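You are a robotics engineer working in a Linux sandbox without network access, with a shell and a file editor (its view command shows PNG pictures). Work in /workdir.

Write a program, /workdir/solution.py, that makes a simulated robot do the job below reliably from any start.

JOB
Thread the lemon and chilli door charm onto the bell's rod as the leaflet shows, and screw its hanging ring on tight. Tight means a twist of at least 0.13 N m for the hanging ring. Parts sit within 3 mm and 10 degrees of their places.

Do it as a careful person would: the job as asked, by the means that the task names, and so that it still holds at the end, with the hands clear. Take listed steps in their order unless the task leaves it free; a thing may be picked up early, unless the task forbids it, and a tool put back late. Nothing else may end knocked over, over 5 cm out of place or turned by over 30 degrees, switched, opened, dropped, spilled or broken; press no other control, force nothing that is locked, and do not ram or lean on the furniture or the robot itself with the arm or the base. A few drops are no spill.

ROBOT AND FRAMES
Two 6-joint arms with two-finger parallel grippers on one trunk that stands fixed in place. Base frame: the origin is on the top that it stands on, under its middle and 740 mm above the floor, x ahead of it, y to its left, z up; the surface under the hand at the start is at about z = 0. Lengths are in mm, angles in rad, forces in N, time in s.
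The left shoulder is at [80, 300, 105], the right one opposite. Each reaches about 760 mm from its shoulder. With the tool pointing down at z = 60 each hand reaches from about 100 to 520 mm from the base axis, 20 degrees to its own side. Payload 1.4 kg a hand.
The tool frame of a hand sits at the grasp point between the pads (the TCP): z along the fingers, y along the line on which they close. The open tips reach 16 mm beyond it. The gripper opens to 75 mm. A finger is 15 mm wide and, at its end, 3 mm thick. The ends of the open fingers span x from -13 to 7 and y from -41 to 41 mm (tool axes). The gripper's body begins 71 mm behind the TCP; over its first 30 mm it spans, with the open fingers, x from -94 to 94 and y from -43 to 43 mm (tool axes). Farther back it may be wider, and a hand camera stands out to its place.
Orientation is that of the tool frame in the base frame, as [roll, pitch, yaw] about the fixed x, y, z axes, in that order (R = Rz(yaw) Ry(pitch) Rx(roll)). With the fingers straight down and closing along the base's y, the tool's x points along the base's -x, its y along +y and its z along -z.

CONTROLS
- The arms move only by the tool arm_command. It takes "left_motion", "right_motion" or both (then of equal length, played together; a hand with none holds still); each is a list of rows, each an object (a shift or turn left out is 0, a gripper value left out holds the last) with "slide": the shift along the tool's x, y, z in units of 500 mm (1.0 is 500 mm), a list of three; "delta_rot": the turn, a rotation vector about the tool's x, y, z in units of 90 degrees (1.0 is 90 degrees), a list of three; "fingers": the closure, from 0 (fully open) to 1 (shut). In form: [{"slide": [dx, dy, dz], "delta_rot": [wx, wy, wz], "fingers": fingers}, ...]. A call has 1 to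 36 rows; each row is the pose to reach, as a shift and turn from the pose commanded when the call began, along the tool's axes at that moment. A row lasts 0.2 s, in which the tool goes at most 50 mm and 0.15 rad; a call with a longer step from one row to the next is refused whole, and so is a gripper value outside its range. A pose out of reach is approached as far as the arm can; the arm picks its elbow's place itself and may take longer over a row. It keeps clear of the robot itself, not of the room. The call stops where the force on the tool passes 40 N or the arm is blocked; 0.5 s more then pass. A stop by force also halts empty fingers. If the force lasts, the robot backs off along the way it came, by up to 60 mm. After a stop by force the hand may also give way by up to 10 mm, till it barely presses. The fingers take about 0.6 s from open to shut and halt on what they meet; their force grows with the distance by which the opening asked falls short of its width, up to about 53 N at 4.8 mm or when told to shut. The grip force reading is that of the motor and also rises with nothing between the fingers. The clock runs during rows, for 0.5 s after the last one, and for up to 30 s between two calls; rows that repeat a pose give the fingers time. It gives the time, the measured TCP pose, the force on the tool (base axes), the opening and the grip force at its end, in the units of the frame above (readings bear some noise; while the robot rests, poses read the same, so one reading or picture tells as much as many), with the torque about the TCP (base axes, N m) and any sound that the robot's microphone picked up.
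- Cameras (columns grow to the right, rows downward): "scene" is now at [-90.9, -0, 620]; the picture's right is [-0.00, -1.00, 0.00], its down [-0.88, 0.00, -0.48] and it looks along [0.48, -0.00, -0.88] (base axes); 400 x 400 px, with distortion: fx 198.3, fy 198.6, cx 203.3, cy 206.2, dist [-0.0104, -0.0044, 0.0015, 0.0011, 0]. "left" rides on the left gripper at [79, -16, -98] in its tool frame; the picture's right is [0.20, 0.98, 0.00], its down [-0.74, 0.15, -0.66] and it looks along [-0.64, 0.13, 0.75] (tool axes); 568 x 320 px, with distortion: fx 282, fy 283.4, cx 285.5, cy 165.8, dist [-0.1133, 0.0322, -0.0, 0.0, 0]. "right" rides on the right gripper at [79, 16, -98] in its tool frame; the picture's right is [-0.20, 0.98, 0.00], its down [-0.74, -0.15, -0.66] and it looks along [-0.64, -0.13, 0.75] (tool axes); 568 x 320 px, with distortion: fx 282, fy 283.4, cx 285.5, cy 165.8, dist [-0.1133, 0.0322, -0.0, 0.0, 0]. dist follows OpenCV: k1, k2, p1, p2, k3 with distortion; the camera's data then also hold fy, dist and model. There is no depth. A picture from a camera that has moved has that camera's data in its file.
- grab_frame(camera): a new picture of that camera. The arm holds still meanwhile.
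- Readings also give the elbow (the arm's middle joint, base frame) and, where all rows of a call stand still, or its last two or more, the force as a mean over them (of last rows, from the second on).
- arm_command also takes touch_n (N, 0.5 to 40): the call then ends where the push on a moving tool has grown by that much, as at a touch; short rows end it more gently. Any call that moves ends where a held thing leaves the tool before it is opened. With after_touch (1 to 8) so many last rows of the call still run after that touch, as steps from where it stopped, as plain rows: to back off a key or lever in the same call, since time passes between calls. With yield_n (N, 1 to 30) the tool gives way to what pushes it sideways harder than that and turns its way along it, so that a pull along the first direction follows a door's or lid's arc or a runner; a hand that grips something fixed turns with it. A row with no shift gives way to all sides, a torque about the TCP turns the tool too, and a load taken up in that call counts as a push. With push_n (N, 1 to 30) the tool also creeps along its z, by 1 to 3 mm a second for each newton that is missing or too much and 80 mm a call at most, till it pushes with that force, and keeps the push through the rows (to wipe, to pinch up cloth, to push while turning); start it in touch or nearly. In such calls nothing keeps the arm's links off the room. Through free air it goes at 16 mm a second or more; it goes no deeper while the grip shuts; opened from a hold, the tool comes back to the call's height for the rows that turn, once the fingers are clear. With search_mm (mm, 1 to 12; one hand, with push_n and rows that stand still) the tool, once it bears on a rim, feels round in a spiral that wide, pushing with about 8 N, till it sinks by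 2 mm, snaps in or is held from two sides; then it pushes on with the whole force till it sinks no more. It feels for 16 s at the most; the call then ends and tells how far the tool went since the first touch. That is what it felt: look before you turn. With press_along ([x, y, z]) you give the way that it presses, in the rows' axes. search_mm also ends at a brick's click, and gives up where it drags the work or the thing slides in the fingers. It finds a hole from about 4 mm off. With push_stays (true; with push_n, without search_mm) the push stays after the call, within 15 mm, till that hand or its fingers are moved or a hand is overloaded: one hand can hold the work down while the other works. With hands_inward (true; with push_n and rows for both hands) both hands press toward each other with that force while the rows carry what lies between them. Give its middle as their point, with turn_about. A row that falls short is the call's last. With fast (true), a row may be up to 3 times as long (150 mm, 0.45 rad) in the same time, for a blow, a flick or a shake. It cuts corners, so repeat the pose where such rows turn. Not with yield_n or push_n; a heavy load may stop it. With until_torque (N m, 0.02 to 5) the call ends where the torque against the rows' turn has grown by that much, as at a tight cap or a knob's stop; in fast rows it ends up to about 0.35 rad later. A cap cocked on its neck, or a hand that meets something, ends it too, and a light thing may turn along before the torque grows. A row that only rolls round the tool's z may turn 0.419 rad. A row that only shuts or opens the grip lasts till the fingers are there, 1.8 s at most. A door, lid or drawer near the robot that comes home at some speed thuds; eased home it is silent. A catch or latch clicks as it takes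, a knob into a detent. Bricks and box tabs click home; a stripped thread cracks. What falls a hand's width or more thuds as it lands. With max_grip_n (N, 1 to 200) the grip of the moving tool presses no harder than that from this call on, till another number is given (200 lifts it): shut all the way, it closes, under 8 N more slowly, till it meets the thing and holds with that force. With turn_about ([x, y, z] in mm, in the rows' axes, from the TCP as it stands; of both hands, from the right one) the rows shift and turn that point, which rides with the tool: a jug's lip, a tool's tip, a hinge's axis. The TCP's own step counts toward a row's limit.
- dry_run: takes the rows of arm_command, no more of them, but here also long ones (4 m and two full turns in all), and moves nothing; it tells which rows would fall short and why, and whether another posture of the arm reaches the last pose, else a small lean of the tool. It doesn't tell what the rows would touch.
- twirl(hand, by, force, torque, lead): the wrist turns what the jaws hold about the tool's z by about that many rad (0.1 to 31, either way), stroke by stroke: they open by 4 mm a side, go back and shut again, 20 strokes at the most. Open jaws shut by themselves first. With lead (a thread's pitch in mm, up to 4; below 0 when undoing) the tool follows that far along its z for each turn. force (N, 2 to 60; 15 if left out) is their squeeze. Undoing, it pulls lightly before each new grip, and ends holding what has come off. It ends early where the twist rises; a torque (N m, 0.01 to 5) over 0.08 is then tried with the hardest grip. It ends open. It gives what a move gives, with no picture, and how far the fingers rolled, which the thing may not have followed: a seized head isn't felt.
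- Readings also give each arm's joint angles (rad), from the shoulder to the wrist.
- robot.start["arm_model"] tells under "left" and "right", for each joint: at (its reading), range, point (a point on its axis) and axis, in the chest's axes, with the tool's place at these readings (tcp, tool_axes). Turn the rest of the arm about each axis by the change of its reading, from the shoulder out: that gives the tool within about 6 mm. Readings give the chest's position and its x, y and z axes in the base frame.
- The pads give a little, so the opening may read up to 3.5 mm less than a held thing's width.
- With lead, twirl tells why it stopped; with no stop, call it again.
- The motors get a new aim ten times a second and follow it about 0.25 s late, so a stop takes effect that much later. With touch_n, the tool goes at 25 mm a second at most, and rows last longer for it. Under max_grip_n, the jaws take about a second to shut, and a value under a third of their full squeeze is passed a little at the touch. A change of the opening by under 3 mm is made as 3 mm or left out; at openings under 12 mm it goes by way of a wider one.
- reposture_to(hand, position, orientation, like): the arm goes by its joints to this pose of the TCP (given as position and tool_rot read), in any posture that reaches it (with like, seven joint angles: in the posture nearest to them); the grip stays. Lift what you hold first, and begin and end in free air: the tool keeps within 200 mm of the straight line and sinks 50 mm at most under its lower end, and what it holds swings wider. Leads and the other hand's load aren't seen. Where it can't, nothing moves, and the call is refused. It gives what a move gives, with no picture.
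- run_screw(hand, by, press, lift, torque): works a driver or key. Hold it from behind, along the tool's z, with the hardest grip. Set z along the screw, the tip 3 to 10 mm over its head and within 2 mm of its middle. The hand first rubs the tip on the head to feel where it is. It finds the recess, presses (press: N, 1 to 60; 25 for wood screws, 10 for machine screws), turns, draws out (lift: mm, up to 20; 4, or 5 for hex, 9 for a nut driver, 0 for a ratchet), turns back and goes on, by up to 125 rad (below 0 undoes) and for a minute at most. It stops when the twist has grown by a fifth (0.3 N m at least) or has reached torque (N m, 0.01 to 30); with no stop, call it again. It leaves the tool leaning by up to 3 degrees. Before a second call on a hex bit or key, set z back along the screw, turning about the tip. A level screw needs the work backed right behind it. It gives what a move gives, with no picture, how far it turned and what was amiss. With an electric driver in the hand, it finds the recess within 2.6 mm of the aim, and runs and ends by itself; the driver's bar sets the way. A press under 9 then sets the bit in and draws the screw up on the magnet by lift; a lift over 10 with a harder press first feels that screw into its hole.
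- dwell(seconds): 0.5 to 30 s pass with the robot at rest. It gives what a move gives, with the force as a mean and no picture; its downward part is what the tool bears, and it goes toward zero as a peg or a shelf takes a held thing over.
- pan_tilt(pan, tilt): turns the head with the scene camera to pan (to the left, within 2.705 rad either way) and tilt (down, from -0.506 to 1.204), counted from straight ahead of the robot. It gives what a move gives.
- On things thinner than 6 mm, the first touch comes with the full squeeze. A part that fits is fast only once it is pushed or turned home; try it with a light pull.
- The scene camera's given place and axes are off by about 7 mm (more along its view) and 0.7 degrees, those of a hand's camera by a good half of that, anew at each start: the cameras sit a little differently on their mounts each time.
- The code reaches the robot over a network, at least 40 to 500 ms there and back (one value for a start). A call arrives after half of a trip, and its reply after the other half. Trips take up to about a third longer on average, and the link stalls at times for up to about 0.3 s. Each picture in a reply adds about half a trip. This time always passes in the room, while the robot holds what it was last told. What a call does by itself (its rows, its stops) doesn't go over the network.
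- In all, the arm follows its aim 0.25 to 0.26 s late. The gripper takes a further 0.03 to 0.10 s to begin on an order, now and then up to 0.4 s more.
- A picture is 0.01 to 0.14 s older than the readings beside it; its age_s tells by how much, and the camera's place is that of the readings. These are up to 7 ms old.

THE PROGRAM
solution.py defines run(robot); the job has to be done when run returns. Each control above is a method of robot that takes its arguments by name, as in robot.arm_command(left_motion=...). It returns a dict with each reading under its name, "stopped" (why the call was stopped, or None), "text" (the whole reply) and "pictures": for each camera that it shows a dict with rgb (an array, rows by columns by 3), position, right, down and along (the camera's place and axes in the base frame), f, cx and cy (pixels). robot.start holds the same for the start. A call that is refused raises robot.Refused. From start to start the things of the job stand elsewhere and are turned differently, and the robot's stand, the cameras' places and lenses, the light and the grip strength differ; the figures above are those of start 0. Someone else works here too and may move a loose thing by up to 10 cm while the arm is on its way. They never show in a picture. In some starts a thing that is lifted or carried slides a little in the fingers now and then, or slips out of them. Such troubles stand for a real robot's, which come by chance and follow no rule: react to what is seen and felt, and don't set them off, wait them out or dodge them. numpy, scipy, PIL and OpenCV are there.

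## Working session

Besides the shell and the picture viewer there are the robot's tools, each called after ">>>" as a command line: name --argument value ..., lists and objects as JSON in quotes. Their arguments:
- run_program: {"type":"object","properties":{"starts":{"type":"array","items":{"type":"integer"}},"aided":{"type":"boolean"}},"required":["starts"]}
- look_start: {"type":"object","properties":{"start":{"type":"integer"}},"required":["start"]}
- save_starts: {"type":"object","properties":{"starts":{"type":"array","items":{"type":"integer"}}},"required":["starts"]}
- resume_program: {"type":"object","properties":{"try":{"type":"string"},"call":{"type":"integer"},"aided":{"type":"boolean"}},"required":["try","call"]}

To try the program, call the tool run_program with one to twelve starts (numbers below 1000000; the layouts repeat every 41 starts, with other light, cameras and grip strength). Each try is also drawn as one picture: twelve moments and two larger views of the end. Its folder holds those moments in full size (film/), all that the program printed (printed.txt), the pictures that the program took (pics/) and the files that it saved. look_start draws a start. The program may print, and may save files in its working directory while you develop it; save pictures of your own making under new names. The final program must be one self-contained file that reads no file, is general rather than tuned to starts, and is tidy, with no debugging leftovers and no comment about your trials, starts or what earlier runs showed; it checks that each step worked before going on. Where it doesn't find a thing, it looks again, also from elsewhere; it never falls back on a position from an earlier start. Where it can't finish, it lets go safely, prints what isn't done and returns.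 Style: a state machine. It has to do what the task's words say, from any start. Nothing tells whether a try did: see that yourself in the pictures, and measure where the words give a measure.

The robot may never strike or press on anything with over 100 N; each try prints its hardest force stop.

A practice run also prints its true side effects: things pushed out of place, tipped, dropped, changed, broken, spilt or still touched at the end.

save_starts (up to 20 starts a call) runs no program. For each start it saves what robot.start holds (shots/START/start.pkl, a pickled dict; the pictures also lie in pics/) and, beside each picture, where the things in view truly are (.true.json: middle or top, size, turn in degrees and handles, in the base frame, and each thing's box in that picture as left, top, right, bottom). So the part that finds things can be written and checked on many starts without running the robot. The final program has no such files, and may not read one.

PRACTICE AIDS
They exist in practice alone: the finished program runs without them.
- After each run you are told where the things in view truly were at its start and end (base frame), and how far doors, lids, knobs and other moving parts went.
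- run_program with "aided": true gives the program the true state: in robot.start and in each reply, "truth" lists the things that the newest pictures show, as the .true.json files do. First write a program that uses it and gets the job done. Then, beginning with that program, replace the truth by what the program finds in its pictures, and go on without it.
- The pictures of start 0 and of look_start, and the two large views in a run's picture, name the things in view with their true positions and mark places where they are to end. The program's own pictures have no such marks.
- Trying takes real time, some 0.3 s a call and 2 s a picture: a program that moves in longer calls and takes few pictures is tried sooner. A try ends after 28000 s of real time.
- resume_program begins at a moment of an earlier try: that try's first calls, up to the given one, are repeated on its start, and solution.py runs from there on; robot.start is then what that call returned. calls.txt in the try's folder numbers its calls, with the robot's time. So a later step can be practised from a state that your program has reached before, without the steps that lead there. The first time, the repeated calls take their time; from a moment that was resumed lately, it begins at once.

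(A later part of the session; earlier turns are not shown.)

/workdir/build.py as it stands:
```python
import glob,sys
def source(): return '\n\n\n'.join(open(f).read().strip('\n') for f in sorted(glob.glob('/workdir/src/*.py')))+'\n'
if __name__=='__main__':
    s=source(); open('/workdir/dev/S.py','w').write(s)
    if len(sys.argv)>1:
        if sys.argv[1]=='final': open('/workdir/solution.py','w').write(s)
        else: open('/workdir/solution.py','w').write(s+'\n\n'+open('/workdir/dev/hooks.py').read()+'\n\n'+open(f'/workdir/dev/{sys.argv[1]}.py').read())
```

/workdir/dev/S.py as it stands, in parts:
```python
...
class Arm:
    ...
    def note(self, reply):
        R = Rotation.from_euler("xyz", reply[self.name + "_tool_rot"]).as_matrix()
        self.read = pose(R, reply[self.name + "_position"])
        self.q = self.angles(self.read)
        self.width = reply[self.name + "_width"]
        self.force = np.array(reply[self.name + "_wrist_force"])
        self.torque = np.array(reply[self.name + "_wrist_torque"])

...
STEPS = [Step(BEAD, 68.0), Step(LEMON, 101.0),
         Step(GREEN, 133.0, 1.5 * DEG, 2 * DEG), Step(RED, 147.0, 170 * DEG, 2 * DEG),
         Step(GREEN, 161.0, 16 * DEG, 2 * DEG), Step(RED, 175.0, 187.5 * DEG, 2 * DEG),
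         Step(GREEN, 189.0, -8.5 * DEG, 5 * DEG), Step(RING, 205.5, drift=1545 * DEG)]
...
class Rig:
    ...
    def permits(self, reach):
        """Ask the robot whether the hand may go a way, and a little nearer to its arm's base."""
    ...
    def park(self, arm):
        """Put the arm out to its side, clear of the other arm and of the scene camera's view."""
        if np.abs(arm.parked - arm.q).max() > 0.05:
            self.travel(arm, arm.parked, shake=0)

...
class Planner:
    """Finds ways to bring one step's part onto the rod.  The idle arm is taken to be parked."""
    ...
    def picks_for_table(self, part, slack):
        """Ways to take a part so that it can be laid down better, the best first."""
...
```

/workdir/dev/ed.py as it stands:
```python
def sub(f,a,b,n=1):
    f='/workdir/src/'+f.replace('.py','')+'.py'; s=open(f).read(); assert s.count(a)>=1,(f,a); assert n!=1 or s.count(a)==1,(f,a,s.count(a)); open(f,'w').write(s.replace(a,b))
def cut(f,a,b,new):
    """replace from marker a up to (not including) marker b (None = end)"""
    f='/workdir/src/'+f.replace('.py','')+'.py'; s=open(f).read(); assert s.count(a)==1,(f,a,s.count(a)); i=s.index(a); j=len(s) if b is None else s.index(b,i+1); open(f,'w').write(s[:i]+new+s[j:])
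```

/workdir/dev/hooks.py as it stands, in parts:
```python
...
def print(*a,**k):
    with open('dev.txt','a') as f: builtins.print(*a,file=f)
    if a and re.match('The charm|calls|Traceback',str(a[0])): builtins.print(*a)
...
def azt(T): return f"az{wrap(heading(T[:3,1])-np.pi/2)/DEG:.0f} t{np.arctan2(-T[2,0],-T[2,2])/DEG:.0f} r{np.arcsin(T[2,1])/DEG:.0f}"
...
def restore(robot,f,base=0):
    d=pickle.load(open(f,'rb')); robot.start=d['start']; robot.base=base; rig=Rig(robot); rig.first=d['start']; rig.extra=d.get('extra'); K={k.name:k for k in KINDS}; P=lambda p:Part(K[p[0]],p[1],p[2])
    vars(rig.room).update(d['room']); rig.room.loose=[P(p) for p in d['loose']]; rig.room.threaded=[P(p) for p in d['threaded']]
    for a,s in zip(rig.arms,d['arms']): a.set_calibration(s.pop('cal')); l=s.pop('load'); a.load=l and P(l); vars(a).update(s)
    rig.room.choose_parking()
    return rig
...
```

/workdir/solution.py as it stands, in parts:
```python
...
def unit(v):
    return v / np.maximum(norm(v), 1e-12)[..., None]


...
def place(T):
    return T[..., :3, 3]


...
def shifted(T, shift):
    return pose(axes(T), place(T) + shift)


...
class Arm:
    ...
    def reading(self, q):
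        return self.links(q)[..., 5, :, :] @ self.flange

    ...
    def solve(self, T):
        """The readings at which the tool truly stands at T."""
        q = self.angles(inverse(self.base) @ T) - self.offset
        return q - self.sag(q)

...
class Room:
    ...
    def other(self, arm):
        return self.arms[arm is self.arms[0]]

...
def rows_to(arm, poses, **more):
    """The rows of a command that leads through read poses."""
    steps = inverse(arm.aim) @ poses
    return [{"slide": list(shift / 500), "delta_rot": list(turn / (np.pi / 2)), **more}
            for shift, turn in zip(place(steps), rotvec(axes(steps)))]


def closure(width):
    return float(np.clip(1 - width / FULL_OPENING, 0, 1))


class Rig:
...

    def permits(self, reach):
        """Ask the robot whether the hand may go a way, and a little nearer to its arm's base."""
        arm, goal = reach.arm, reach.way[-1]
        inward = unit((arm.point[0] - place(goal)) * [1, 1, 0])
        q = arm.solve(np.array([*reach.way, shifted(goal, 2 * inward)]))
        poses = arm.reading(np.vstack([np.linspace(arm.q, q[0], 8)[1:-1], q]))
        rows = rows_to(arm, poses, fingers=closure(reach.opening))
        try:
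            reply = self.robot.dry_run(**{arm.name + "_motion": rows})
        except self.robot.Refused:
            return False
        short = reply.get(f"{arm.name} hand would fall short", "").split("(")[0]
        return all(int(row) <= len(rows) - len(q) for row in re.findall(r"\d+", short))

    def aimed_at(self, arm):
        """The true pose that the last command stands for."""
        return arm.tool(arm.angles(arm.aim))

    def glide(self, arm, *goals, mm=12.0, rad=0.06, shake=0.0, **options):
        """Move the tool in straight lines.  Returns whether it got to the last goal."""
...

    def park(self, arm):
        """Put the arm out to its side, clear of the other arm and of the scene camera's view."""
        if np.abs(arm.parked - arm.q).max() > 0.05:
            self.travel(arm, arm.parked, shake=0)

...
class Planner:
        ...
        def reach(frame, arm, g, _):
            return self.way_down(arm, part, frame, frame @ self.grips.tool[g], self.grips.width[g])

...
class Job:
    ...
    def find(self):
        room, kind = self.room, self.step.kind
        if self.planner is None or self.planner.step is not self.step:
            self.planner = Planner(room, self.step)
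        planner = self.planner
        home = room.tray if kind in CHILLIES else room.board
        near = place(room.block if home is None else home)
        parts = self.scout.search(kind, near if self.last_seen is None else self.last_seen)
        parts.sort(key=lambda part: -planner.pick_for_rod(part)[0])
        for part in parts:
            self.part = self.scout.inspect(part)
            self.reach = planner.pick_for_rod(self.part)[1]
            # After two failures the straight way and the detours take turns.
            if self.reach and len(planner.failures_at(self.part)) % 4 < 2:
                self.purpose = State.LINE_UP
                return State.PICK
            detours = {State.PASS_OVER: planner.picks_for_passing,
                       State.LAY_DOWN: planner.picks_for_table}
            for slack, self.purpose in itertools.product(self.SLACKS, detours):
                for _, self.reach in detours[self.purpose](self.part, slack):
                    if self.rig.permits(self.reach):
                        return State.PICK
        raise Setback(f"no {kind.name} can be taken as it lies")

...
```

View /workdir/dev/m.png

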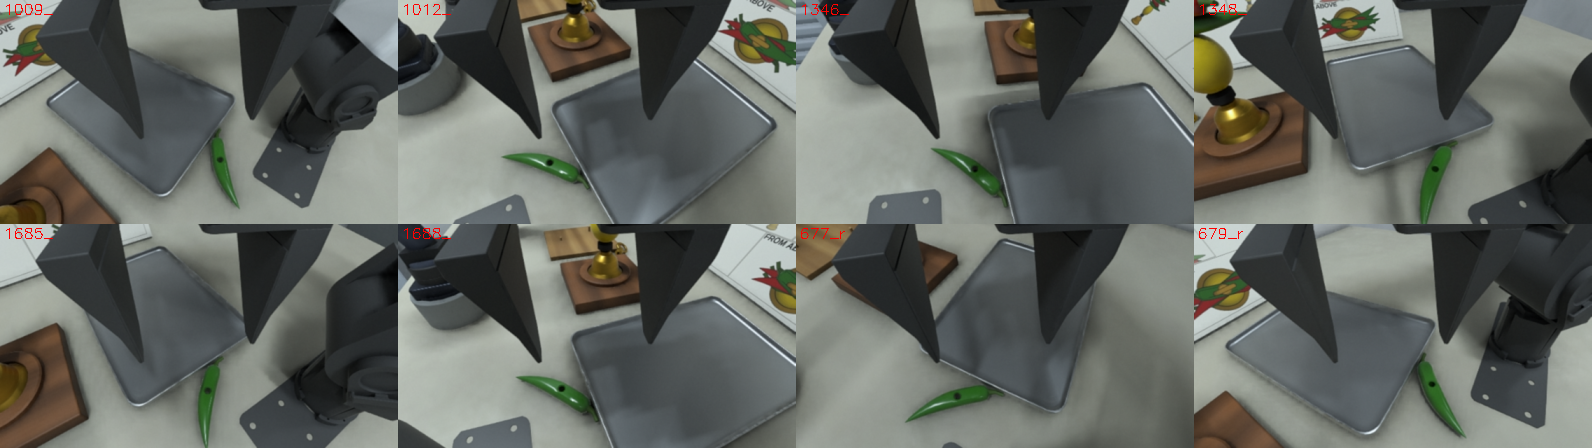

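```bash
cd /workdir && ls runs/048_start340/state_29* && cat > dev/z7.py <<'E'
@recorded
def run(robot):
    now=robot.start
    rig=restore(robot,'/workdir/runs/048_start340/state_296.pkl'); room=rig.room
    for a in rig.arms: a.note(now); a.aim=a.read; a.way_out=[]
    part=next(p for p in room.loose if p.kind is GREEN); P=Planner(room,STEPS[6])
    opts=[(sl,m,r) for sl in (0,.35,.7,1,2) for m,r in P.picks_for_table(part,sl)]
    print([(sl,sum(r.arm.name=='left' for s,m,r in opts if s==sl),sum(r.arm.name=='right' for s,m,r in opts if s==sl)) for sl in (0,.35,.7,1,2)])
    for parked in (0,1):
        if parked:
            for a in rig.arms[::-1]: rig.park(a)
        for name in ('left','right'):
            mine=[o for o in opts if o[2].arm.name==name]; ok=[]
            for i,(sl,m,r) in enumerate(mine[::max(1,len(mine)//12)]):
                ok.append(int(rig.permits(r)))
                if i<2: print('parked',parked,name,sl,round(m,1),azt(r.way[-1]),r.opening-r.width,ok[-1],repr(robot.reply['text'][:330]))
            print('parked',parked,name,ok)
E
python build.py z7
```

```text
runs/048_start340/state_296.pkl
```

>>> resume_program --try "071_start627" --call 109

```text
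start 627: the program ran to its end; ended at 322 s after 56 calls; force stops 0; side effects: none; picture: runs/072_start627/film.png
truly, at the start (base frame, mm): coal bead middle [251.0, 171.0, 18.0], turned -126.0 degrees; resin lemon middle [440.0, 227.0, 22.0], turned -94.0 degrees; resin chilli middle [127.0, -188.0, 7.0], turned 133.0 degrees; resin chilli middle [320.0, -191.0, 11.0], turned -92.0 degrees; resin chilli middle [231.0, -199.0, 11.0], turned 89.0 degrees; resin chilli middle [278.0, -193.0, 11.0], turned -83.0 degrees; resin chilli middle [359.0, -191.0, 11.0], turned 97.0 degrees; hanging ring middle [313.0, 103.0, 9.0], turned 144.0 degrees; chilli tray middle [276.0, -195.0, 6.0], turned -87.0 degrees; lemon board middle [241.0, 192.0, 12.0], turned -91.0 degrees; charm leaflet middle [547.0, -64.0, 133.0], turned -90.0 degrees; bell rod middle [236.0, -10.0, 114.0], turned -90.0 degrees; threading block middle [236.0, -10.0, 14.0], turned -90.0 degrees
truly, at the end (base frame, mm): resin lemon middle [236.0, -10.0, 101.0], turned -45.0 degrees; resin chilli middle [127.0, -188.0, 7.0], turned 133.0 degrees; resin chilli middle [320.0, -191.0, 11.0], turned -92.0 degrees; resin chilli middle [231.0, -199.0, 11.0], turned 89.0 degrees; resin chilli middle [278.0, -193.0, 11.0], turned -83.0 degrees; resin chilli middle [359.0, -191.0, 11.0], turned 97.0 degrees; hanging ring middle [313.0, 103.0, 9.0], turned 144.0 degrees; lemon board middle [241.0, 192.0, 12.0], turned -91.0 degrees; chilli tray middle [276.0, -195.0, 6.0], turned -87.0 degrees
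calls 56 t 319.4 real 40 cpu 16
```

```bash
cd /workdir && cat $(ls -d runs/072* | tail -1)/dev.txt; cp solution_final16.py solution.py
```

```text
[(0, 14, 6), (0.35, 20, 18), (0.7, 15, 25), (1, 14, 26), (2, 10, 30)]
parked 0 left 0 -8.8 az-40 t10 r-12 16.0 0 'left hand would fall short: row 7, 8, 9, 10 (row 7: the arm would meet the other arm; short by 127.0 mm and 0.209 rad; no clear posture reaches the last pose from here)'
parked 0 left 0 -9.8 az-36 t20 r-12 10.0 0 'left hand would fall short: row 6, 7, 8, 9, 10 (row 6: the arm would meet the other arm; short by 7.0 mm and 0.017 rad; no clear posture reaches the last pose from here; it does with the tool turned by [-0.314, -0.419, 0.087] rad about the base axes)'
parked 0 left [0, 0, 0, 0, 0, 0, 0, 0, 0, 0, 0, 0, 0]
parked 0 right 0 -3.4 az-45 t-15 r-0 6.0 0 "right hand would fall short: row 2, 3, 4, 5, 6, 7, 8, 9, 10 (row 2: the arm would meet the robot's body; short by 7.0 mm and 0.227 rad; no clear posture reaches the last pose from here)"
parked 0 right 0.35 -8.2 az-45 t-20 r0 5.0 0 "right hand would fall short: row 2, 3, 4, 5, 6, 7, 8, 9, 10 (row 2: the arm would meet the robot's body; short by 7.0 mm and 0.209 rad; no clear posture reaches the last pose from here)"
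parked 0 right [0, 0, 0, 0, 0, 0, 0, 0, 0, 0, 0, 0, 0, 0]
parked 1 left 0 -8.8 az-40 t10 r-12 16.0 1 'every row is in reach'
parked 1 left 0 -9.8 az-36 t20 r-12 10.0 1 'every row is in reach'
parked 1 left [1, 1, 1, 1, 1, 1, 0, 1, 1, 0, 1, 0, 1]
parked 1 right 0 -3.4 az-45 t-15 r-0 6.0 0 "right hand would fall short: row 8, 9, 10 (row 8: the arm would meet the robot's body; short by 33.0 mm and 0.0 rad; no clear posture reaches the last pose from here)"
parked 1 right 0.35 -8.2 az-45 t-20 r0 5.0 0 "right hand would fall short: row 8, 9, 10 (row 8: the arm would meet the robot's body; short by 31.0 mm and 0.0 rad; no clear posture reaches the last pose from here)"
parked 1 right [0, 0, 0, 0, 0, 0, 0, 0, 0, 0, 0, 0, 0, 0]
calls 56 t 319.4 real 40 cpu 16
```

```bash
cd /workdir && sed -n '/    def open_spots/,$p' src/50_room.py
```

```text
    def open_spots(self, part, radius, unseen=False):
        """Points on the table that were seen empty, with that much room round them."""
        spots = TABLE_SPOTS[(self.seen | unseen) & self.on_table(TABLE_SPOTS, 140)]
        balls = np.c_[spots + 3 * Z, np.full(len(spots), radius)][:, None]
        return spots[self.gap(balls, -999, [part]) > 0]

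    def route(self, arm, start, goal, rng):
        """Postures between which straight joint moves lead freely from start to goal."""
        ends = np.array([start, goal])
        needs = np.minimum(self.clearance(arm, ends) - 1.5, TRAVEL_MARGIN)

        def is_free(a, b):
            way = joint_line(arm, a, b, 12, 0.07)[::-1]
            from_ends = (np.abs(way[:, None] - ends) * JOINT_LEVER).sum(axis=-1)
            need = np.minimum(TRAVEL_MARGIN, (needs + 0.1 * from_ends).min(axis=1))
            return all(np.all(self.clearance(arm, way[k::4]) > need[k::4])
                       for k in range(min(4, len(way))))

        way = [start, goal] if is_free(start, goal) else way_round(start, goal, is_free, rng)
        if way is None:
            raise Setback(f"no free way for the {arm.name} arm")
        kept = [0]
        while kept[-1] < len(way) - 1:
            kept.append(next(k for k in reversed(range(len(way)))
                             if k == kept[-1] + 1 or is_free(way[kept[-1]], way[k])))
        return np.array(way)[kept]


JOINT_LEVER = np.array([400, 400, 300, 220, 180, 120])       # mm of travel for a rad, roughly


def way_round(start, goal, is_free, rng):
    """Grow a tree of free moves from either end till they meet.  Returns the postures, or None."""
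    def nearest(tree, q):
        return tree[np.argmin(norm((np.array([path[-1] for path in tree]) - q) * JOINT_LEVER))]

    trees = [[start]], [[goal]]
    for spread, order in zip(np.linspace(0.3, 1.2, 3000), itertools.cycle((1, -1))):
        own, other = trees[::order]
        target = start + rng.uniform(0, 1, 6) * (goal - start) + rng.normal(0, spread, 6)
        path = nearest(own, target)
        q = path[-1] + unit((target - path[-1]) * JOINT_LEVER) * rng.uniform(30, 200) / JOINT_LEVER
        if is_free(path[-1], q):
            own.append([*path, q])
            rest = nearest(other, q)
            if is_free(q, rest[-1]):
                return (own[-1] + rest[::-1])[::order]
    return None


def step_count(A, B, mm, rad):
    step = step_between(A, B)
    return int(max(norm(step[:3]) / mm, norm(step[3:]) / rad)) + 1


def straight_line(A, B, mm, rad):
    """Poses from A (left out) to B in steps no longer than given."""
    count = step_count(A, B, mm, rad)
    return nudged(A, np.arange(1, count + 1)[:, None] / count * step_between(A, B))


def joint_line(arm, a, b, mm, rad):
    """Postures from a (left out) to b, in steps of the tool no longer than about those given."""
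    rough = arm.reading(np.linspace(a, b, 9))
    steps = step_between(rough[:-1], rough[1:])
    count = int(8 * max(norm(steps[:, :3]).max() / mm, norm(steps[:, 3:]).max() / rad)) + 1
    return np.linspace(a, b, count + 1)[1:]
```

```bash
cd /workdir && python - <<'E'
import sys; sys.path.insert(0,'dev')
from ed import *
cut('60_rig','''    def permits(self, reach):''','''        try:
            reply = self.robot.dry_run''','''    def permits(self, reach):
        """Whether the robot lets the hand go a way, and a little nearer to its arm's base.

        Its answer depends on where the arms stand, so a no counts only with both of them parked.
        """
        arm, goal = reach.arm, reach.way[-1]
        inward = unit((arm.point[0] - place(goal)) * [1, 1, 0])
        q = arm.solve(np.array([*reach.way, shifted(goal, 2 * inward)]))
        self.park(self.room.other(arm))
        if not self.is_parked(arm) and self.would_arrive(arm, q, reach.opening):
            return True
        self.park(arm)
        return self.would_arrive(arm, q, reach.opening)

    def would_arrive(self, arm, q, opening):
        """Ask the robot whether the arm would get from where it is through the postures q."""
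        poses = arm.reading(np.vstack([np.linspace(arm.q, q[0], 8)[1:-1], q]))
        rows = rows_to(arm, poses, fingers=closure(opening))
''')
sub('60_rig','''    def park(self, arm):''','''    @staticmethod
    def is_parked(arm):
        return np.abs(arm.parked - arm.q).max() <= 0.05

    def park(self, arm):''')
sub('60_rig','''        if np.abs(arm.parked - arm.q).max() > 0.05:''','''        if not self.is_parked(arm):''')
sub('90_job','''can be taken as it lies")''','''can be taken as it lies", weight=2)''')
E
python build.py final && rm -rf src_bak17 && cp -r src src_bak17 && cp solution.py solution_final17.py && awk 'length>100' solution.py && python -c "import solution" && sed -n '/def permits/,/def aimed_at/p' solution.py
```

```text
    def permits(self, reach):
        """Whether the robot lets the hand go a way, and a little nearer to its arm's base.

        Its answer depends on where the arms stand, so a no counts only with both of them parked.
        """
        arm, goal = reach.arm, reach.way[-1]
        inward = unit((arm.point[0] - place(goal)) * [1, 1, 0])
        q = arm.solve(np.array([*reach.way, shifted(goal, 2 * inward)]))
        self.park(self.room.other(arm))
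        if not self.is_parked(arm) and self.would_arrive(arm, q, reach.opening):
            return True
        self.park(arm)
        return self.would_arrive(arm, q, reach.opening)

    def would_arrive(self, arm, q, opening):
        """Ask the robot whether the arm would get from where it is through the postures q."""
        poses = arm.reading(np.vstack([np.linspace(arm.q, q[0], 8)[1:-1], q]))
        rows = rows_to(arm, poses, fingers=closure(opening))
        try:
            reply = self.robot.dry_run(**{arm.name + "_motion": rows})
        except self.robot.Refused:
            return False
        short = reply.get(f"{arm.name} hand would fall short", "").split("(")[0]
        return all(int(row) <= len(rows) - len(q) for row in re.findall(r"\d+", short))

    def aimed_at(self, arm):
```

>>> run_program --starts '[668,638,639,640,641,642,643,644,645,646,647,709]'

```text
start 668: the program ran to its end; ended at 1490 s after 693 calls; force stops 0; side effects: none; picture: runs/073_start668/film.png
truly, at the start (base frame, mm): coal bead middle [251.0, 171.0, 18.0], turned -126.0 degrees; resin lemon middle [440.0, 227.0, 22.0], turned -94.0 degrees; resin chilli middle [127.0, -188.0, 7.0], turned 133.0 degrees; resin chilli middle [320.0, -191.0, 11.0], turned -92.0 degrees; resin chilli middle [231.0, -199.0, 11.0], turned 89.0 degrees; resin chilli middle [278.0, -193.0, 11.0], turned -83.0 degrees; resin chilli middle [359.0, -191.0, 11.0], turned 97.0 degrees; hanging ring middle [313.0, 103.0, 9.0], turned 144.0 degrees; chilli tray middle [276.0, -195.0, 6.0], turned -87.0 degrees; lemon board middle [241.0, 192.0, 12.0], turned -91.0 degrees; charm leaflet middle [547.0, -64.0, 133.0], turned -90.0 degrees; bell rod middle [236.0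, -10.0, 114.0], turned -90.0 degrees; threading block middle [236.0, -10.0, 14.0], turned -90.0 degrees
truly, at the end (base frame, mm): resin lemon middle [237.0, -10.0, 101.0], turned -44.0 degrees; resin chilli middle [238.0, -14.0, 189.0], turned -99.0 degrees; resin chilli middle [235.0, -6.0, 175.0], turned 98.0 degrees; resin chilli middle [240.0, -13.0, 161.0], turned -75.0 degrees; resin chilli middle [236.0, -5.0, 147.0], turned 81.0 degrees; resin chilli middle [239.0, -13.0, 133.0], turned -88.0 degrees; hanging ring middle [237.0, -10.0, 217.0], turned -90.0 degrees; chilli tray middle [276.0, -195.0, 6.0], turned -87.0 degrees; lemon board middle [240.0, 192.0, 12.0], turned -91.0 degrees
The charm is threaded and its ring is tight.

start 638: the program ran to its end; ended at 1763 s after 784 calls; force stops 0; side effects: none; picture: runs/073_start638/film.png
truly, at the start (base frame, mm): resin lemon middle [281.0, 325.0, 35.0], turned 134.0 degrees; resin chilli middle [173.0, -44.0, 7.0], turned 104.0 degrees; resin chilli middle [371.0, -59.0, 11.0], turned -95.0 degrees; resin chilli middle [281.0, -61.0, 11.0], turned 86.0 degrees; resin chilli middle [328.0, -59.0, 11.0], turned -86.0 degrees; resin chilli middle [410.0, -61.0, 11.0], turned 94.0 degrees; hanging ring middle [210.0, 268.0, 9.0], turned 22.0 degrees; lemon board middle [296.0, 340.0, 12.0], turned -90.0 degrees; charm leaflet middle [576.0, 204.0, 133.0], turned -94.0 degrees; bell rod middle [286.0, 140.0, 114.0], turned -90.0 degrees; threading block middle [286.0, 140.0, 14.0], turned -90.0 degrees; chilli tray middle [326.0, -60.0, 6.0], turned -90.0 degrees
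truly, at the end (base frame, mm): coal bead middle [287.0, 140.0, 68.0], turned -16.0 degrees; resin lemon middle [287.0, 141.0, 101.0], turned 119.0 degrees; resin chilli middle [290.0, 138.0, 161.0], turned -75.0 degrees; resin chilli middle [286.0, 145.0, 147.0], turned 81.0 degrees; resin chilli middle [289.0, 137.0, 133.0], turned -88.0 degrees; resin chilli middle [285.0, 144.0, 175.0], turned 97.0 degrees; resin chilli middle [288.0, 137.0, 189.0], turned -100.0 degrees; hanging ring middle [287.0, 140.0, 217.0], turned -85.0 degrees; lemon board middle [302.0, 343.0, 12.0], turned -89.0 degrees; bell rod middle [287.0, 140.0, 114.0], turned -89.0 degrees; threading block middle [286.0, 140.0, 14.0], turned -90.0 degrees; charm leaflet middle [576.0, 204.0, 133.0], turned -94.0 degrees
LINE_UP: a straight move is out of the right arm's reach
PICK: the fingers did not close on the hanging ring
FIND: the hanging ring could not be measured
PICK: the right arm was stopped: stopped in row 10 (right hand): the held thing left the tool; the commanded pose is now the measured one
FIND: the hanging ring could not be measured
The charm is threaded and its ring is tight.

start 639: the program ran to its end; ended at 1644 s after 706 calls; force stops 0; side effects: none; picture: runs/073_start639/film.png
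truly, at the start (base frame, mm): resin lemon middle [313.0, 410.0, 35.0], turned -103.0 degrees; resin chilli middle [250.0, -50.0, 11.0], turned -93.0 degrees; resin chilli middle [371.0, -59.0, 11.0], turned -95.0 degrees; resin chilli middle [175.0, -164.0, 7.0], turned -68.0 degrees; resin chilli middle [328.0, -59.0, 11.0], turned -86.0 degrees; resin chilli middle [410.0, -61.0, 11.0], turned 94.0 degrees; hanging ring middle [221.0, 271.0, 16.0], turned -170.0 degrees; lemon board middle [288.0, 342.0, 12.0], turned -93.0 degrees; bell rod middle [286.0, 140.0, 114.0], turned -90.0 degrees; threading block middle [286.0, 140.0, 14.0], turned -90.0 degrees; charm leaflet middle [590.0, 171.0, 133.0], turned -88.0 degrees; chilli tray middle [326.0, -60.0, 6.0], turned -90.0 degrees
truly, at the end (base frame, mm): resin lemon middle [287.0, 141.0, 101.0], turned 132.0 degrees; resin chilli middle [289.0, 137.0, 133.0], turned -88.0 degrees; resin chilli middle [285.0, 144.0, 175.0], turned 99.0 degrees; resin chilli middle [290.0, 138.0, 161.0], turned -73.0 degrees; resin chilli middle [286.0, 145.0, 147.0], turned 82.0 degrees; resin chilli middle [288.0, 137.0, 189.0], turned -100.0 degrees; hanging ring middle [287.0, 140.0, 217.0], turned -37.0 degrees; lemon board middle [288.0, 342.0, 12.0], turned -93.0 degrees; bell rod middle [287.0, 140.0, 114.0], turned -88.0 degrees; threading block middle [286.0, 140.0, 14.0], turned -90.0 degrees
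LINE_UP: a straight move is out of the right arm's reach
LINE_UP: a straight move is out of the left arm's reach
The charm is threaded and its ring is tight.

start 640: the program ran to its end; ended at 1485 s after 703 calls; force stops 0; side effects: none; picture: runs/073_start640/film.png
truly, at the start (base frame, mm): coal bead middle [251.0, 313.0, 18.0], turned -84.0 degrees; resin lemon middle [311.0, 314.0, 35.0], turned -120.0 degrees; resin chilli middle [242.0, -158.0, 11.0], turned -84.0 degrees; resin chilli middle [371.0, -159.0, 11.0], turned -95.0 degrees; resin chilli middle [177.0, -186.0, 7.0], turned -81.0 degrees; resin chilli middle [328.0, -159.0, 11.0], turned -86.0 degrees; resin chilli middle [410.0, -161.0, 11.0], turned 94.0 degrees; hanging ring middle [315.0, 180.0, 16.0], turned 56.0 degrees; lemon board middle [298.0, 235.0, 12.0], turned -84.0 degrees; chilli tray middle [326.0, -160.0, 6.0], turned -90.0 degrees; bell rod middle [286.0, 40.0, 114.0], turned -90.0 degrees; threading block middle [286.0, 40.0, 14.0], turned -90.0 degrees; charm leaflet middle [578.0, 14.0, 133.0], turned -89.0 degrees
truly, at the end (base frame, mm): resin lemon middle [287.0, 41.0, 101.0], turned 110.0 degrees; resin chilli middle [288.0, 37.0, 189.0], turned -103.0 degrees; resin chilli middle [285.0, 44.0, 175.0], turned 98.0 degrees; resin chilli middle [289.0, 37.0, 133.0], turned -90.0 degrees; resin chilli middle [286.0, 45.0, 147.0], turned 81.0 degrees; resin chilli middle [290.0, 38.0, 161.0], turned -75.0 degrees; hanging ring middle [287.0, 40.0, 217.0], turned -95.0 degrees; lemon board middle [298.0, 235.0, 12.0], turned -84.0 degrees; chilli tray middle [326.0, -160.0, 6.0], turned -90.0 degrees
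PICK: the fingers met something on their way to the green chilli
The charm is threaded and its ring is tight.

start 641: the program ran to its end; ended at 1530 s after 660 calls; force stops 0; side effects: none; picture: runs/073_start641/film.png
truly, at the start (base frame, mm): coal bead middle [272.0, 322.0, 18.0], turned -150.0 degrees; resin lemon middle [360.0, 298.0, 35.0], turned -95.0 degrees; resin chilli middle [167.0, -175.0, 7.0], turned 100.0 degrees; resin chilli middle [371.0, -159.0, 11.0], turned -95.0 degrees; resin chilli middle [281.0, -161.0, 11.0], turned 86.0 degrees; resin chilli middle [328.0, -159.0, 11.0], turned -86.0 degrees; resin chilli middle [410.0, -161.0, 11.0], turned 94.0 degrees; hanging ring middle [371.0, 208.0, 14.0], turned 75.0 degrees; lemon board middle [295.0, 259.0, 12.0], turned -91.0 degrees; chilli tray middle [326.0, -160.0, 6.0], turned -90.0 degrees; bell rod middle [286.0, 40.0, 114.0], turned -90.0 degrees; threading block middle [286.0, 40.0, 14.0], turned -90.0 degrees; charm leaflet middle [572.0, 41.0, 133.0], turned -92.0 degrees
truly, at the end (base frame, mm): coal bead middle [288.0, 40.0, 68.0], turned 110.0 degrees; resin lemon middle [287.0, 41.0, 101.0], turned -175.0 degrees; resin chilli middle [290.0, 38.0, 161.0], turned -76.0 degrees; resin chilli middle [285.0, 44.0, 175.0], turned 96.0 degrees; resin chilli middle [289.0, 37.0, 133.0], turned -90.0 degrees; resin chilli middle [286.0, 45.0, 147.0], turned 79.0 degrees; resin chilli middle [288.0, 37.0, 189.0], turned -101.0 degrees; hanging ring middle [287.0, 40.0, 217.0], turned -44.0 degrees; lemon board middle [295.0, 259.0, 12.0], turned -91.0 degrees; chilli tray middle [326.0, -160.0, 6.0], turned -90.0 degrees
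The charm is threaded and its ring is tight.

start 642: the program ran to its end; ended at 1685 s after 688 calls; force stops 0; side effects: none; picture: runs/073_start642/film.png
truly, at the start (base frame, mm): coal bead middle [266.0, 264.0, 18.0], turned -29.0 degrees; resin chilli middle [173.0, -185.0, 7.0], turned 89.0 degrees; resin chilli middle [371.0, -159.0, 11.0], turned -95.0 degrees; resin chilli middle [281.0, -161.0, 11.0], turned 86.0 degrees; resin chilli middle [328.0, -159.0, 11.0], turned -86.0 degrees; resin chilli middle [410.0, -161.0, 11.0], turned 94.0 degrees; hanging ring middle [363.0, 237.0, 12.0], turned 108.0 degrees; lemon board middle [277.0, 240.0, 12.0], turned -85.0 degrees; chilli tray middle [326.0, -160.0, 6.0], turned -90.0 degrees; charm leaflet middle [574.0, -65.0, 133.0], turned -89.0 degrees; bell rod middle [286.0, 40.0, 114.0], turned -90.0 degrees; threading block middle [286.0, 40.0, 14.0], turned -90.0 degrees
truly, at the end (base frame, mm): resin lemon middle [287.0, 39.0, 101.0], turned 61.0 degrees; resin chilli middle [288.0, 35.0, 189.0], turned -100.0 degrees; resin chilli middle [286.0, 43.0, 147.0], turned 80.0 degrees; resin chilli middle [290.0, 36.0, 161.0], turned -74.0 degrees; resin chilli middle [285.0, 42.0, 175.0], turned 98.0 degrees; resin chilli middle [289.0, 35.0, 133.0], turned -88.0 degrees; hanging ring middle [286.0, 39.0, 217.0], turned -50.0 degrees; lemon board middle [277.0, 240.0, 12.0], turned -85.0 degrees; chilli tray middle [327.0, -160.0, 6.0], turned -90.0 degrees
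PICK: the red chilli is not where it lay
LINE_UP: the hanging ring and the rod don't show as expected
The charm is threaded and its ring is tight.

start 643: the program ran to its end; ended at 1511 s after 679 calls; force stops 0; side effects: none; picture: runs/073_start643/film.png
truly, at the start (base frame, mm): coal bead middle [178.0, 182.0, 10.0], turned 0.0 degrees; resin lemon middle [375.0, 107.0, 22.0], turned 173.0 degrees; resin chilli middle [242.0, -158.0, 11.0], turned -84.0 degrees; resin chilli middle [371.0, -159.0, 11.0], turned -95.0 degrees; resin chilli middle [281.0, -161.0, 11.0], turned 86.0 degrees; resin chilli middle [328.0, -159.0, 11.0], turned -86.0 degrees; resin chilli middle [410.0, -161.0, 11.0], turned 94.0 degrees; hanging ring middle [271.0, 191.0, 16.0], turned -126.0 degrees; lemon board middle [296.0, 240.0, 12.0], turned -90.0 degrees; chilli tray middle [326.0, -160.0, 6.0], turned -90.0 degrees; charm leaflet middle [583.0, 174.0, 133.0], turned -93.0 degrees; bell rod middle [286.0, 40.0, 114.0], turned -90.0 degrees; threading block middle [286.0, 40.0, 14.0], turned -90.0 degrees
truly, at the end (base frame, mm): coal bead middle [287.0, 40.0, 68.0], turned 53.0 degrees; resin lemon middle [287.0, 40.0, 101.0], turned 28.0 degrees; resin chilli middle [290.0, 37.0, 161.0], turned -75.0 degrees; resin chilli middle [285.0, 44.0, 175.0], turned 96.0 degrees; resin chilli middle [288.0, 36.0, 189.0], turned -99.0 degrees; resin chilli middle [286.0, 44.0, 147.0], turned 80.0 degrees; resin chilli middle [289.0, 36.0, 133.0], turned -90.0 degrees; hanging ring middle [287.0, 40.0, 217.0], turned -78.0 degrees; lemon board middle [296.0, 240.0, 12.0], turned -90.0 degrees; chilli tray middle [326.0, -160.0, 6.0], turned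 -90.0 degrees
PICK: the green chilli is not where it lay
The charm is threaded and its ring is tight.

start 644: the program ran to its end; ended at 1462 s after 684 calls; force stops 0; side effects: none; picture: runs/073_start644/film.png
truly, at the start (base frame, mm): coal bead middle [202.0, 332.0, 11.0], turned 56.0 degrees; resin lemon middle [259.0, 154.0, 35.0], turned -29.0 degrees; resin chilli middle [170.0, -188.0, 7.0], turned 96.0 degrees; resin chilli middle [371.0, -159.0, 11.0], turned -95.0 degrees; resin chilli middle [281.0, -161.0, 11.0], turned 86.0 degrees; resin chilli middle [328.0, -159.0, 11.0], turned -86.0 degrees; resin chilli middle [410.0, -161.0, 11.0], turned 94.0 degrees; hanging ring middle [337.0, 277.0, 16.0], turned 134.0 degrees; lemon board middle [285.0, 237.0, 12.0], turned -92.0 degrees; chilli tray middle [326.0, -160.0, 6.0], turned -90.0 degrees; bell rod middle [286.0, 40.0, 114.0], turned -90.0 degrees; threading block middle [286.0, 40.0, 14.0], turned -90.0 degrees; charm leaflet middle [598.0, -5.0, 133.0], turned -89.0 degrees
truly, at the end (base frame, mm): coal bead middle [287.0, 41.0, 68.0], turned -129.0 degrees; resin lemon middle [286.0, 42.0, 101.0], turned 32.0 degrees; resin chilli middle [288.0, 37.0, 133.0], turned -91.0 degrees; resin chilli middle [285.0, 45.0, 147.0], turned 78.0 degrees; resin chilli middle [289.0, 38.0, 161.0], turned -77.0 degrees; resin chilli middle [284.0, 45.0, 175.0], turned 93.0 degrees; resin chilli middle [288.0, 37.0, 189.0], turned -101.0 degrees; hanging ring middle [286.0, 41.0, 217.0], turned -106.0 degrees; lemon board middle [285.0, 237.0, 12.0], turned -92.0 degrees; chilli tray middle [327.0, -160.0, 6.0], turned -90.0 degrees
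The charm is threaded and its ring is tight.

start 645: the program ran to its end; ended at 1537 s after 658 calls; force stops 0; side effects: none; picture: runs/073_start645/film.png
truly, at the start (base frame, mm): coal bead middle [377.0, 173.0, 18.0], turned 165.0 degrees; resin lemon middle [306.0, 187.0, 35.0], turned 10.0 degrees; resin chilli middle [265.0, -225.0, 11.0], turned 70.0 degrees; resin chilli middle [371.0, -209.0, 11.0], turned -95.0 degrees; resin chilli middle [166.0, -184.0, 7.0], turned 120.0 degrees; resin chilli middle [328.0, -209.0, 11.0], turned -86.0 degrees; resin chilli middle [410.0, -211.0, 11.0], turned 94.0 degrees; hanging ring middle [261.0, 113.0, 11.0], turned 138.0 degrees; chilli tray middle [326.0, -210.0, 6.0], turned -90.0 degrees; lemon board middle [287.0, 213.0, 12.0], turned -76.0 degrees; charm leaflet middle [586.0, -72.0, 133.0], turned -95.0 degrees; bell rod middle [286.0, -10.0, 114.0], turned -90.0 degrees; threading block middle [286.0, -10.0, 14.0], turned -90.0 degrees
truly, at the end (base frame, mm): resin lemon middle [287.0, -11.0, 101.0], turned 7.0 degrees; resin chilli middle [289.0, -14.0, 161.0], turned -77.0 degrees; resin chilli middle [284.0, -8.0, 175.0], turned 93.0 degrees; resin chilli middle [287.0, -14.0, 189.0], turned -101.0 degrees; resin chilli middle [285.0, -7.0, 147.0], turned 77.0 degrees; resin chilli middle [288.0, -15.0, 133.0], turned -93.0 degrees; hanging ring middle [286.0, -11.0, 217.0], turned -103.0 degrees; lemon board middle [287.0, 213.0, 12.0], turned -76.0 degrees; chilli tray middle [326.0, -210.0, 6.0], turned -90.0 degrees
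The charm is threaded and its ring is tight.

start 646: the program ran to its end; ended at 1561 s after 707 calls; force stops 0; side effects: none; picture: runs/073_start646/film.png
truly, at the start (base frame, mm): coal bead middle [372.0, 374.0, 8.0], turned 74.0 degrees; resin lemon middle [294.0, 257.0, 35.0], turned 45.0 degrees; resin chilli middle [172.0, -181.0, 7.0], turned -82.0 degrees; resin chilli middle [371.0, -159.0, 11.0], turned -95.0 degrees; resin chilli middle [281.0, -161.0, 11.0], turned 86.0 degrees; resin chilli middle [328.0, -159.0, 11.0], turned -86.0 degrees; resin chilli middle [410.0, -161.0, 11.0], turned 94.0 degrees; hanging ring middle [290.0, 146.0, 8.0], turned 97.0 degrees; lemon board middle [296.0, 240.0, 12.0], turned -90.0 degrees; chilli tray middle [326.0, -160.0, 6.0], turned -90.0 degrees; charm leaflet middle [566.0, 85.0, 133.0], turned -88.0 degrees; bell rod middle [286.0, 40.0, 114.0], turned -90.0 degrees; threading block middle [286.0, 40.0, 14.0], turned -90.0 degrees
truly, at the end (base frame, mm): coal bead middle [286.0, 39.0, 68.0], turned -56.0 degrees; resin lemon middle [287.0, 40.0, 101.0], turned -31.0 degrees; resin chilli middle [289.0, 36.0, 133.0], turned -90.0 degrees; resin chilli middle [285.0, 43.0, 175.0], turned 97.0 degrees; resin chilli middle [289.0, 37.0, 161.0], turned -75.0 degrees; resin chilli middle [286.0, 43.0, 147.0], turned 80.0 degrees; resin chilli middle [288.0, 35.0, 189.0], turned -100.0 degrees; hanging ring middle [287.0, 39.0, 217.0], turned -96.0 degrees; lemon board middle [296.0, 248.0, 12.0], turned -90.0 degrees; chilli tray middle [326.0, -160.0, 6.0], turned -90.0 degrees
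PICK: the fingers did not close on the hanging ring
FIND: the hanging ring could not be measured
PICK: the fingers did not close on the hanging ring
The charm is threaded and its ring is tight.

start 647: the program ran to its end; ended at 1548 s after 708 calls; force stops 0; side effects: none; picture: runs/073_start647/film.png
truly, at the start (base frame, mm): resin lemon middle [347.0, 472.0, 22.0], turned 4.0 degrees; resin chilli middle [117.0, -141.0, 7.0], turned 107.0 degrees; resin chilli middle [321.0, -109.0, 11.0], turned -95.0 degrees; resin chilli middle [214.0, -238.0, 7.0], turned 179.0 degrees; resin chilli middle [278.0, -109.0, 11.0], turned -86.0 degrees; resin chilli middle [360.0, -111.0, 11.0], turned 94.0 degrees; hanging ring middle [224.0, 203.0, 15.0], turned -60.0 degrees; lemon board middle [269.0, 283.0, 12.0], turned -92.0 degrees; charm leaflet middle [546.0, 107.0, 133.0], turned -92.0 degrees; chilli tray middle [276.0, -110.0, 6.0], turned -90.0 degrees; bell rod middle [236.0, 90.0, 114.0], turned -90.0 degrees; threading block middle [236.0, 90.0, 14.0], turned -90.0 degrees
truly, at the end (base frame, mm): coal bead middle [238.0, 90.0, 68.0], turned 149.0 degrees; resin lemon middle [238.0, 90.0, 101.0], turned -89.0 degrees; resin chilli middle [238.0, 87.0, 189.0], turned -101.0 degrees; resin chilli middle [235.0, 94.0, 175.0], turned 97.0 degrees; resin chilli middle [240.0, 87.0, 161.0], turned -74.0 degrees; resin chilli middle [236.0, 95.0, 147.0], turned 81.0 degrees; resin chilli middle [240.0, 87.0, 133.0], turned -88.0 degrees; hanging ring middle [237.0, 90.0, 217.0], turned -81.0 degrees; lemon board middle [268.0, 284.0, 12.0], turned -92.0 degrees; chilli tray middle [276.0, -110.0, 6.0], turned -90.0 degrees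; bell rod middle [237.0, 90.0, 114.0], turned -89.0 degrees; threading block middle [236.0, 90.0, 14.0], turned -90.0 degrees
The charm is threaded and its ring is tight.

start 709: the program ran to its end; ended at 1531 s after 674 calls; force stops 0; side effects: none; picture: runs/073_start709/film.png
truly, at the start (base frame, mm): coal bead middle [251.0, 171.0, 18.0], turned -126.0 degrees; resin lemon middle [440.0, 227.0, 22.0], turned -94.0 degrees; resin chilli middle [127.0, -188.0, 7.0], turned 133.0 degrees; resin chilli middle [320.0, -191.0, 11.0], turned -92.0 degrees; resin chilli middle [231.0, -199.0, 11.0], turned 89.0 degrees; resin chilli middle [278.0, -193.0, 11.0], turned -83.0 degrees; resin chilli middle [359.0, -191.0, 11.0], turned 97.0 degrees; hanging ring middle [313.0, 103.0, 9.0], turned 144.0 degrees; chilli tray middle [276.0, -195.0, 6.0], turned -87.0 degrees; lemon board middle [241.0, 192.0, 12.0], turned -91.0 degrees; charm leaflet middle [547.0, -64.0, 133.0], turned -90.0 degrees; bell rod middle [236.0, -10.0, 114.0], turned -90.0 degrees; threading block middle [236.0, -10.0, 14.0], turned -90.0 degrees
truly, at the end (base frame, mm): coal bead middle [237.0, -11.0, 68.0], turned -125.0 degrees; resin lemon middle [237.0, -10.0, 101.0], turned -30.0 degrees; resin chilli middle [238.0, -15.0, 189.0], turned -98.0 degrees; resin chilli middle [235.0, -7.0, 175.0], turned 96.0 degrees; resin chilli middle [240.0, -14.0, 161.0], turned -78.0 degrees; resin chilli middle [236.0, -7.0, 147.0], turned 78.0 degrees; resin chilli middle [239.0, -14.0, 133.0], turned -90.0 degrees; hanging ring middle [237.0, -11.0, 217.0], turned -96.0 degrees; chilli tray middle [277.0, -195.0, 6.0], turned -87.0 degrees; lemon board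 middle [240.0, 192.0, 12.0], turned -91.0 degrees
FIND: the hanging ring could not be measured
The charm is threaded and its ring is tight.
```

```bash
cd /workdir && cat dev/ends.py && python dev/ends.py 073; sed -n '/^class Step/,/^TIGHT_NM/p;/^STEPS/,/^$/p' solution.py | head -50
```

```text
import sys,glob
from PIL import Image,ImageDraw
ds=sorted(d for a in sys.argv[1:] for d in glob.glob(f'/workdir/runs/{a}_start*'))
W=Image.new('RGB',(4*400,((len(ds)+3)//4)*225))
for i,d in enumerate(ds):
    f=max(glob.glob(d+'/pics/*.png'),key=lambda f:int(f.split('/')[-1].split('_')[0]))
    c=Image.open(f).convert('RGB').resize((400,225),Image.LANCZOS); ImageDraw.Draw(c).text((4,212),d.split('/')[-1],fill=(0,255,255)); W.paste(c,(400*(i%4),225*(i//4)))
W.save('/workdir/dev/ends.png')
STEPS = [Step(BEAD, 68.0), Step(LEMON, 101.0),
         Step(GREEN, 133.0, 1.5 * DEG, 2 * DEG), Step(RED, 147.0, 170 * DEG, 2 * DEG),
         Step(GREEN, 161.0, 16 * DEG, 2 * DEG), Step(RED, 175.0, 187.5 * DEG, 2 * DEG),
         Step(GREEN, 189.0, -8.5 * DEG, 5 * DEG), Step(RING, 205.5, drift=1545 * DEG)]
TIGHT_NM, TURN_TOLERANCE = 0.13, 10 * DEG
FLIP, HALF_TURN = pose(rot(X, np.pi)), pose(rot(Z, np.pi))
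```

View /workdir/dev/ends.png

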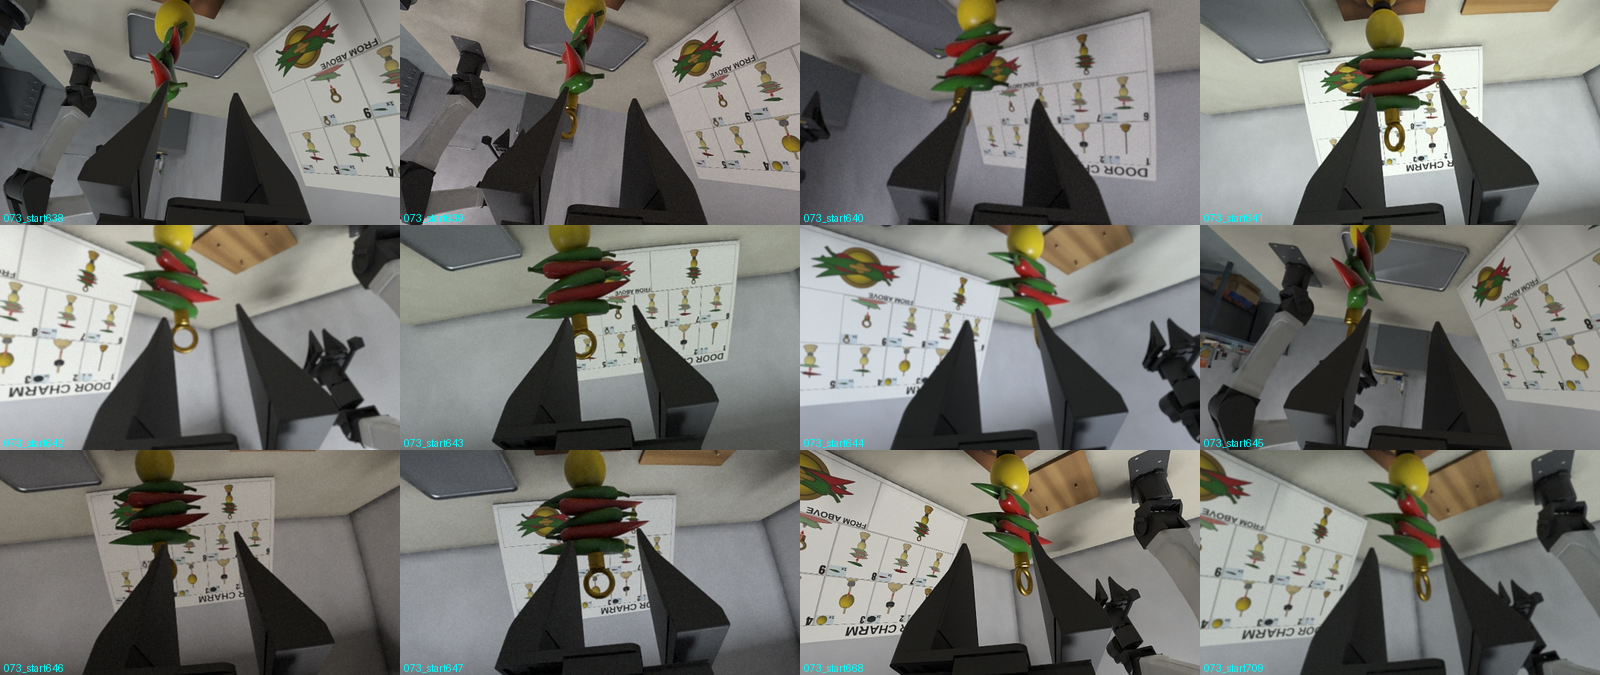

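```bash
cd /workdir && cmp solution.py solution_final17.py
```

```text
(no output)
```

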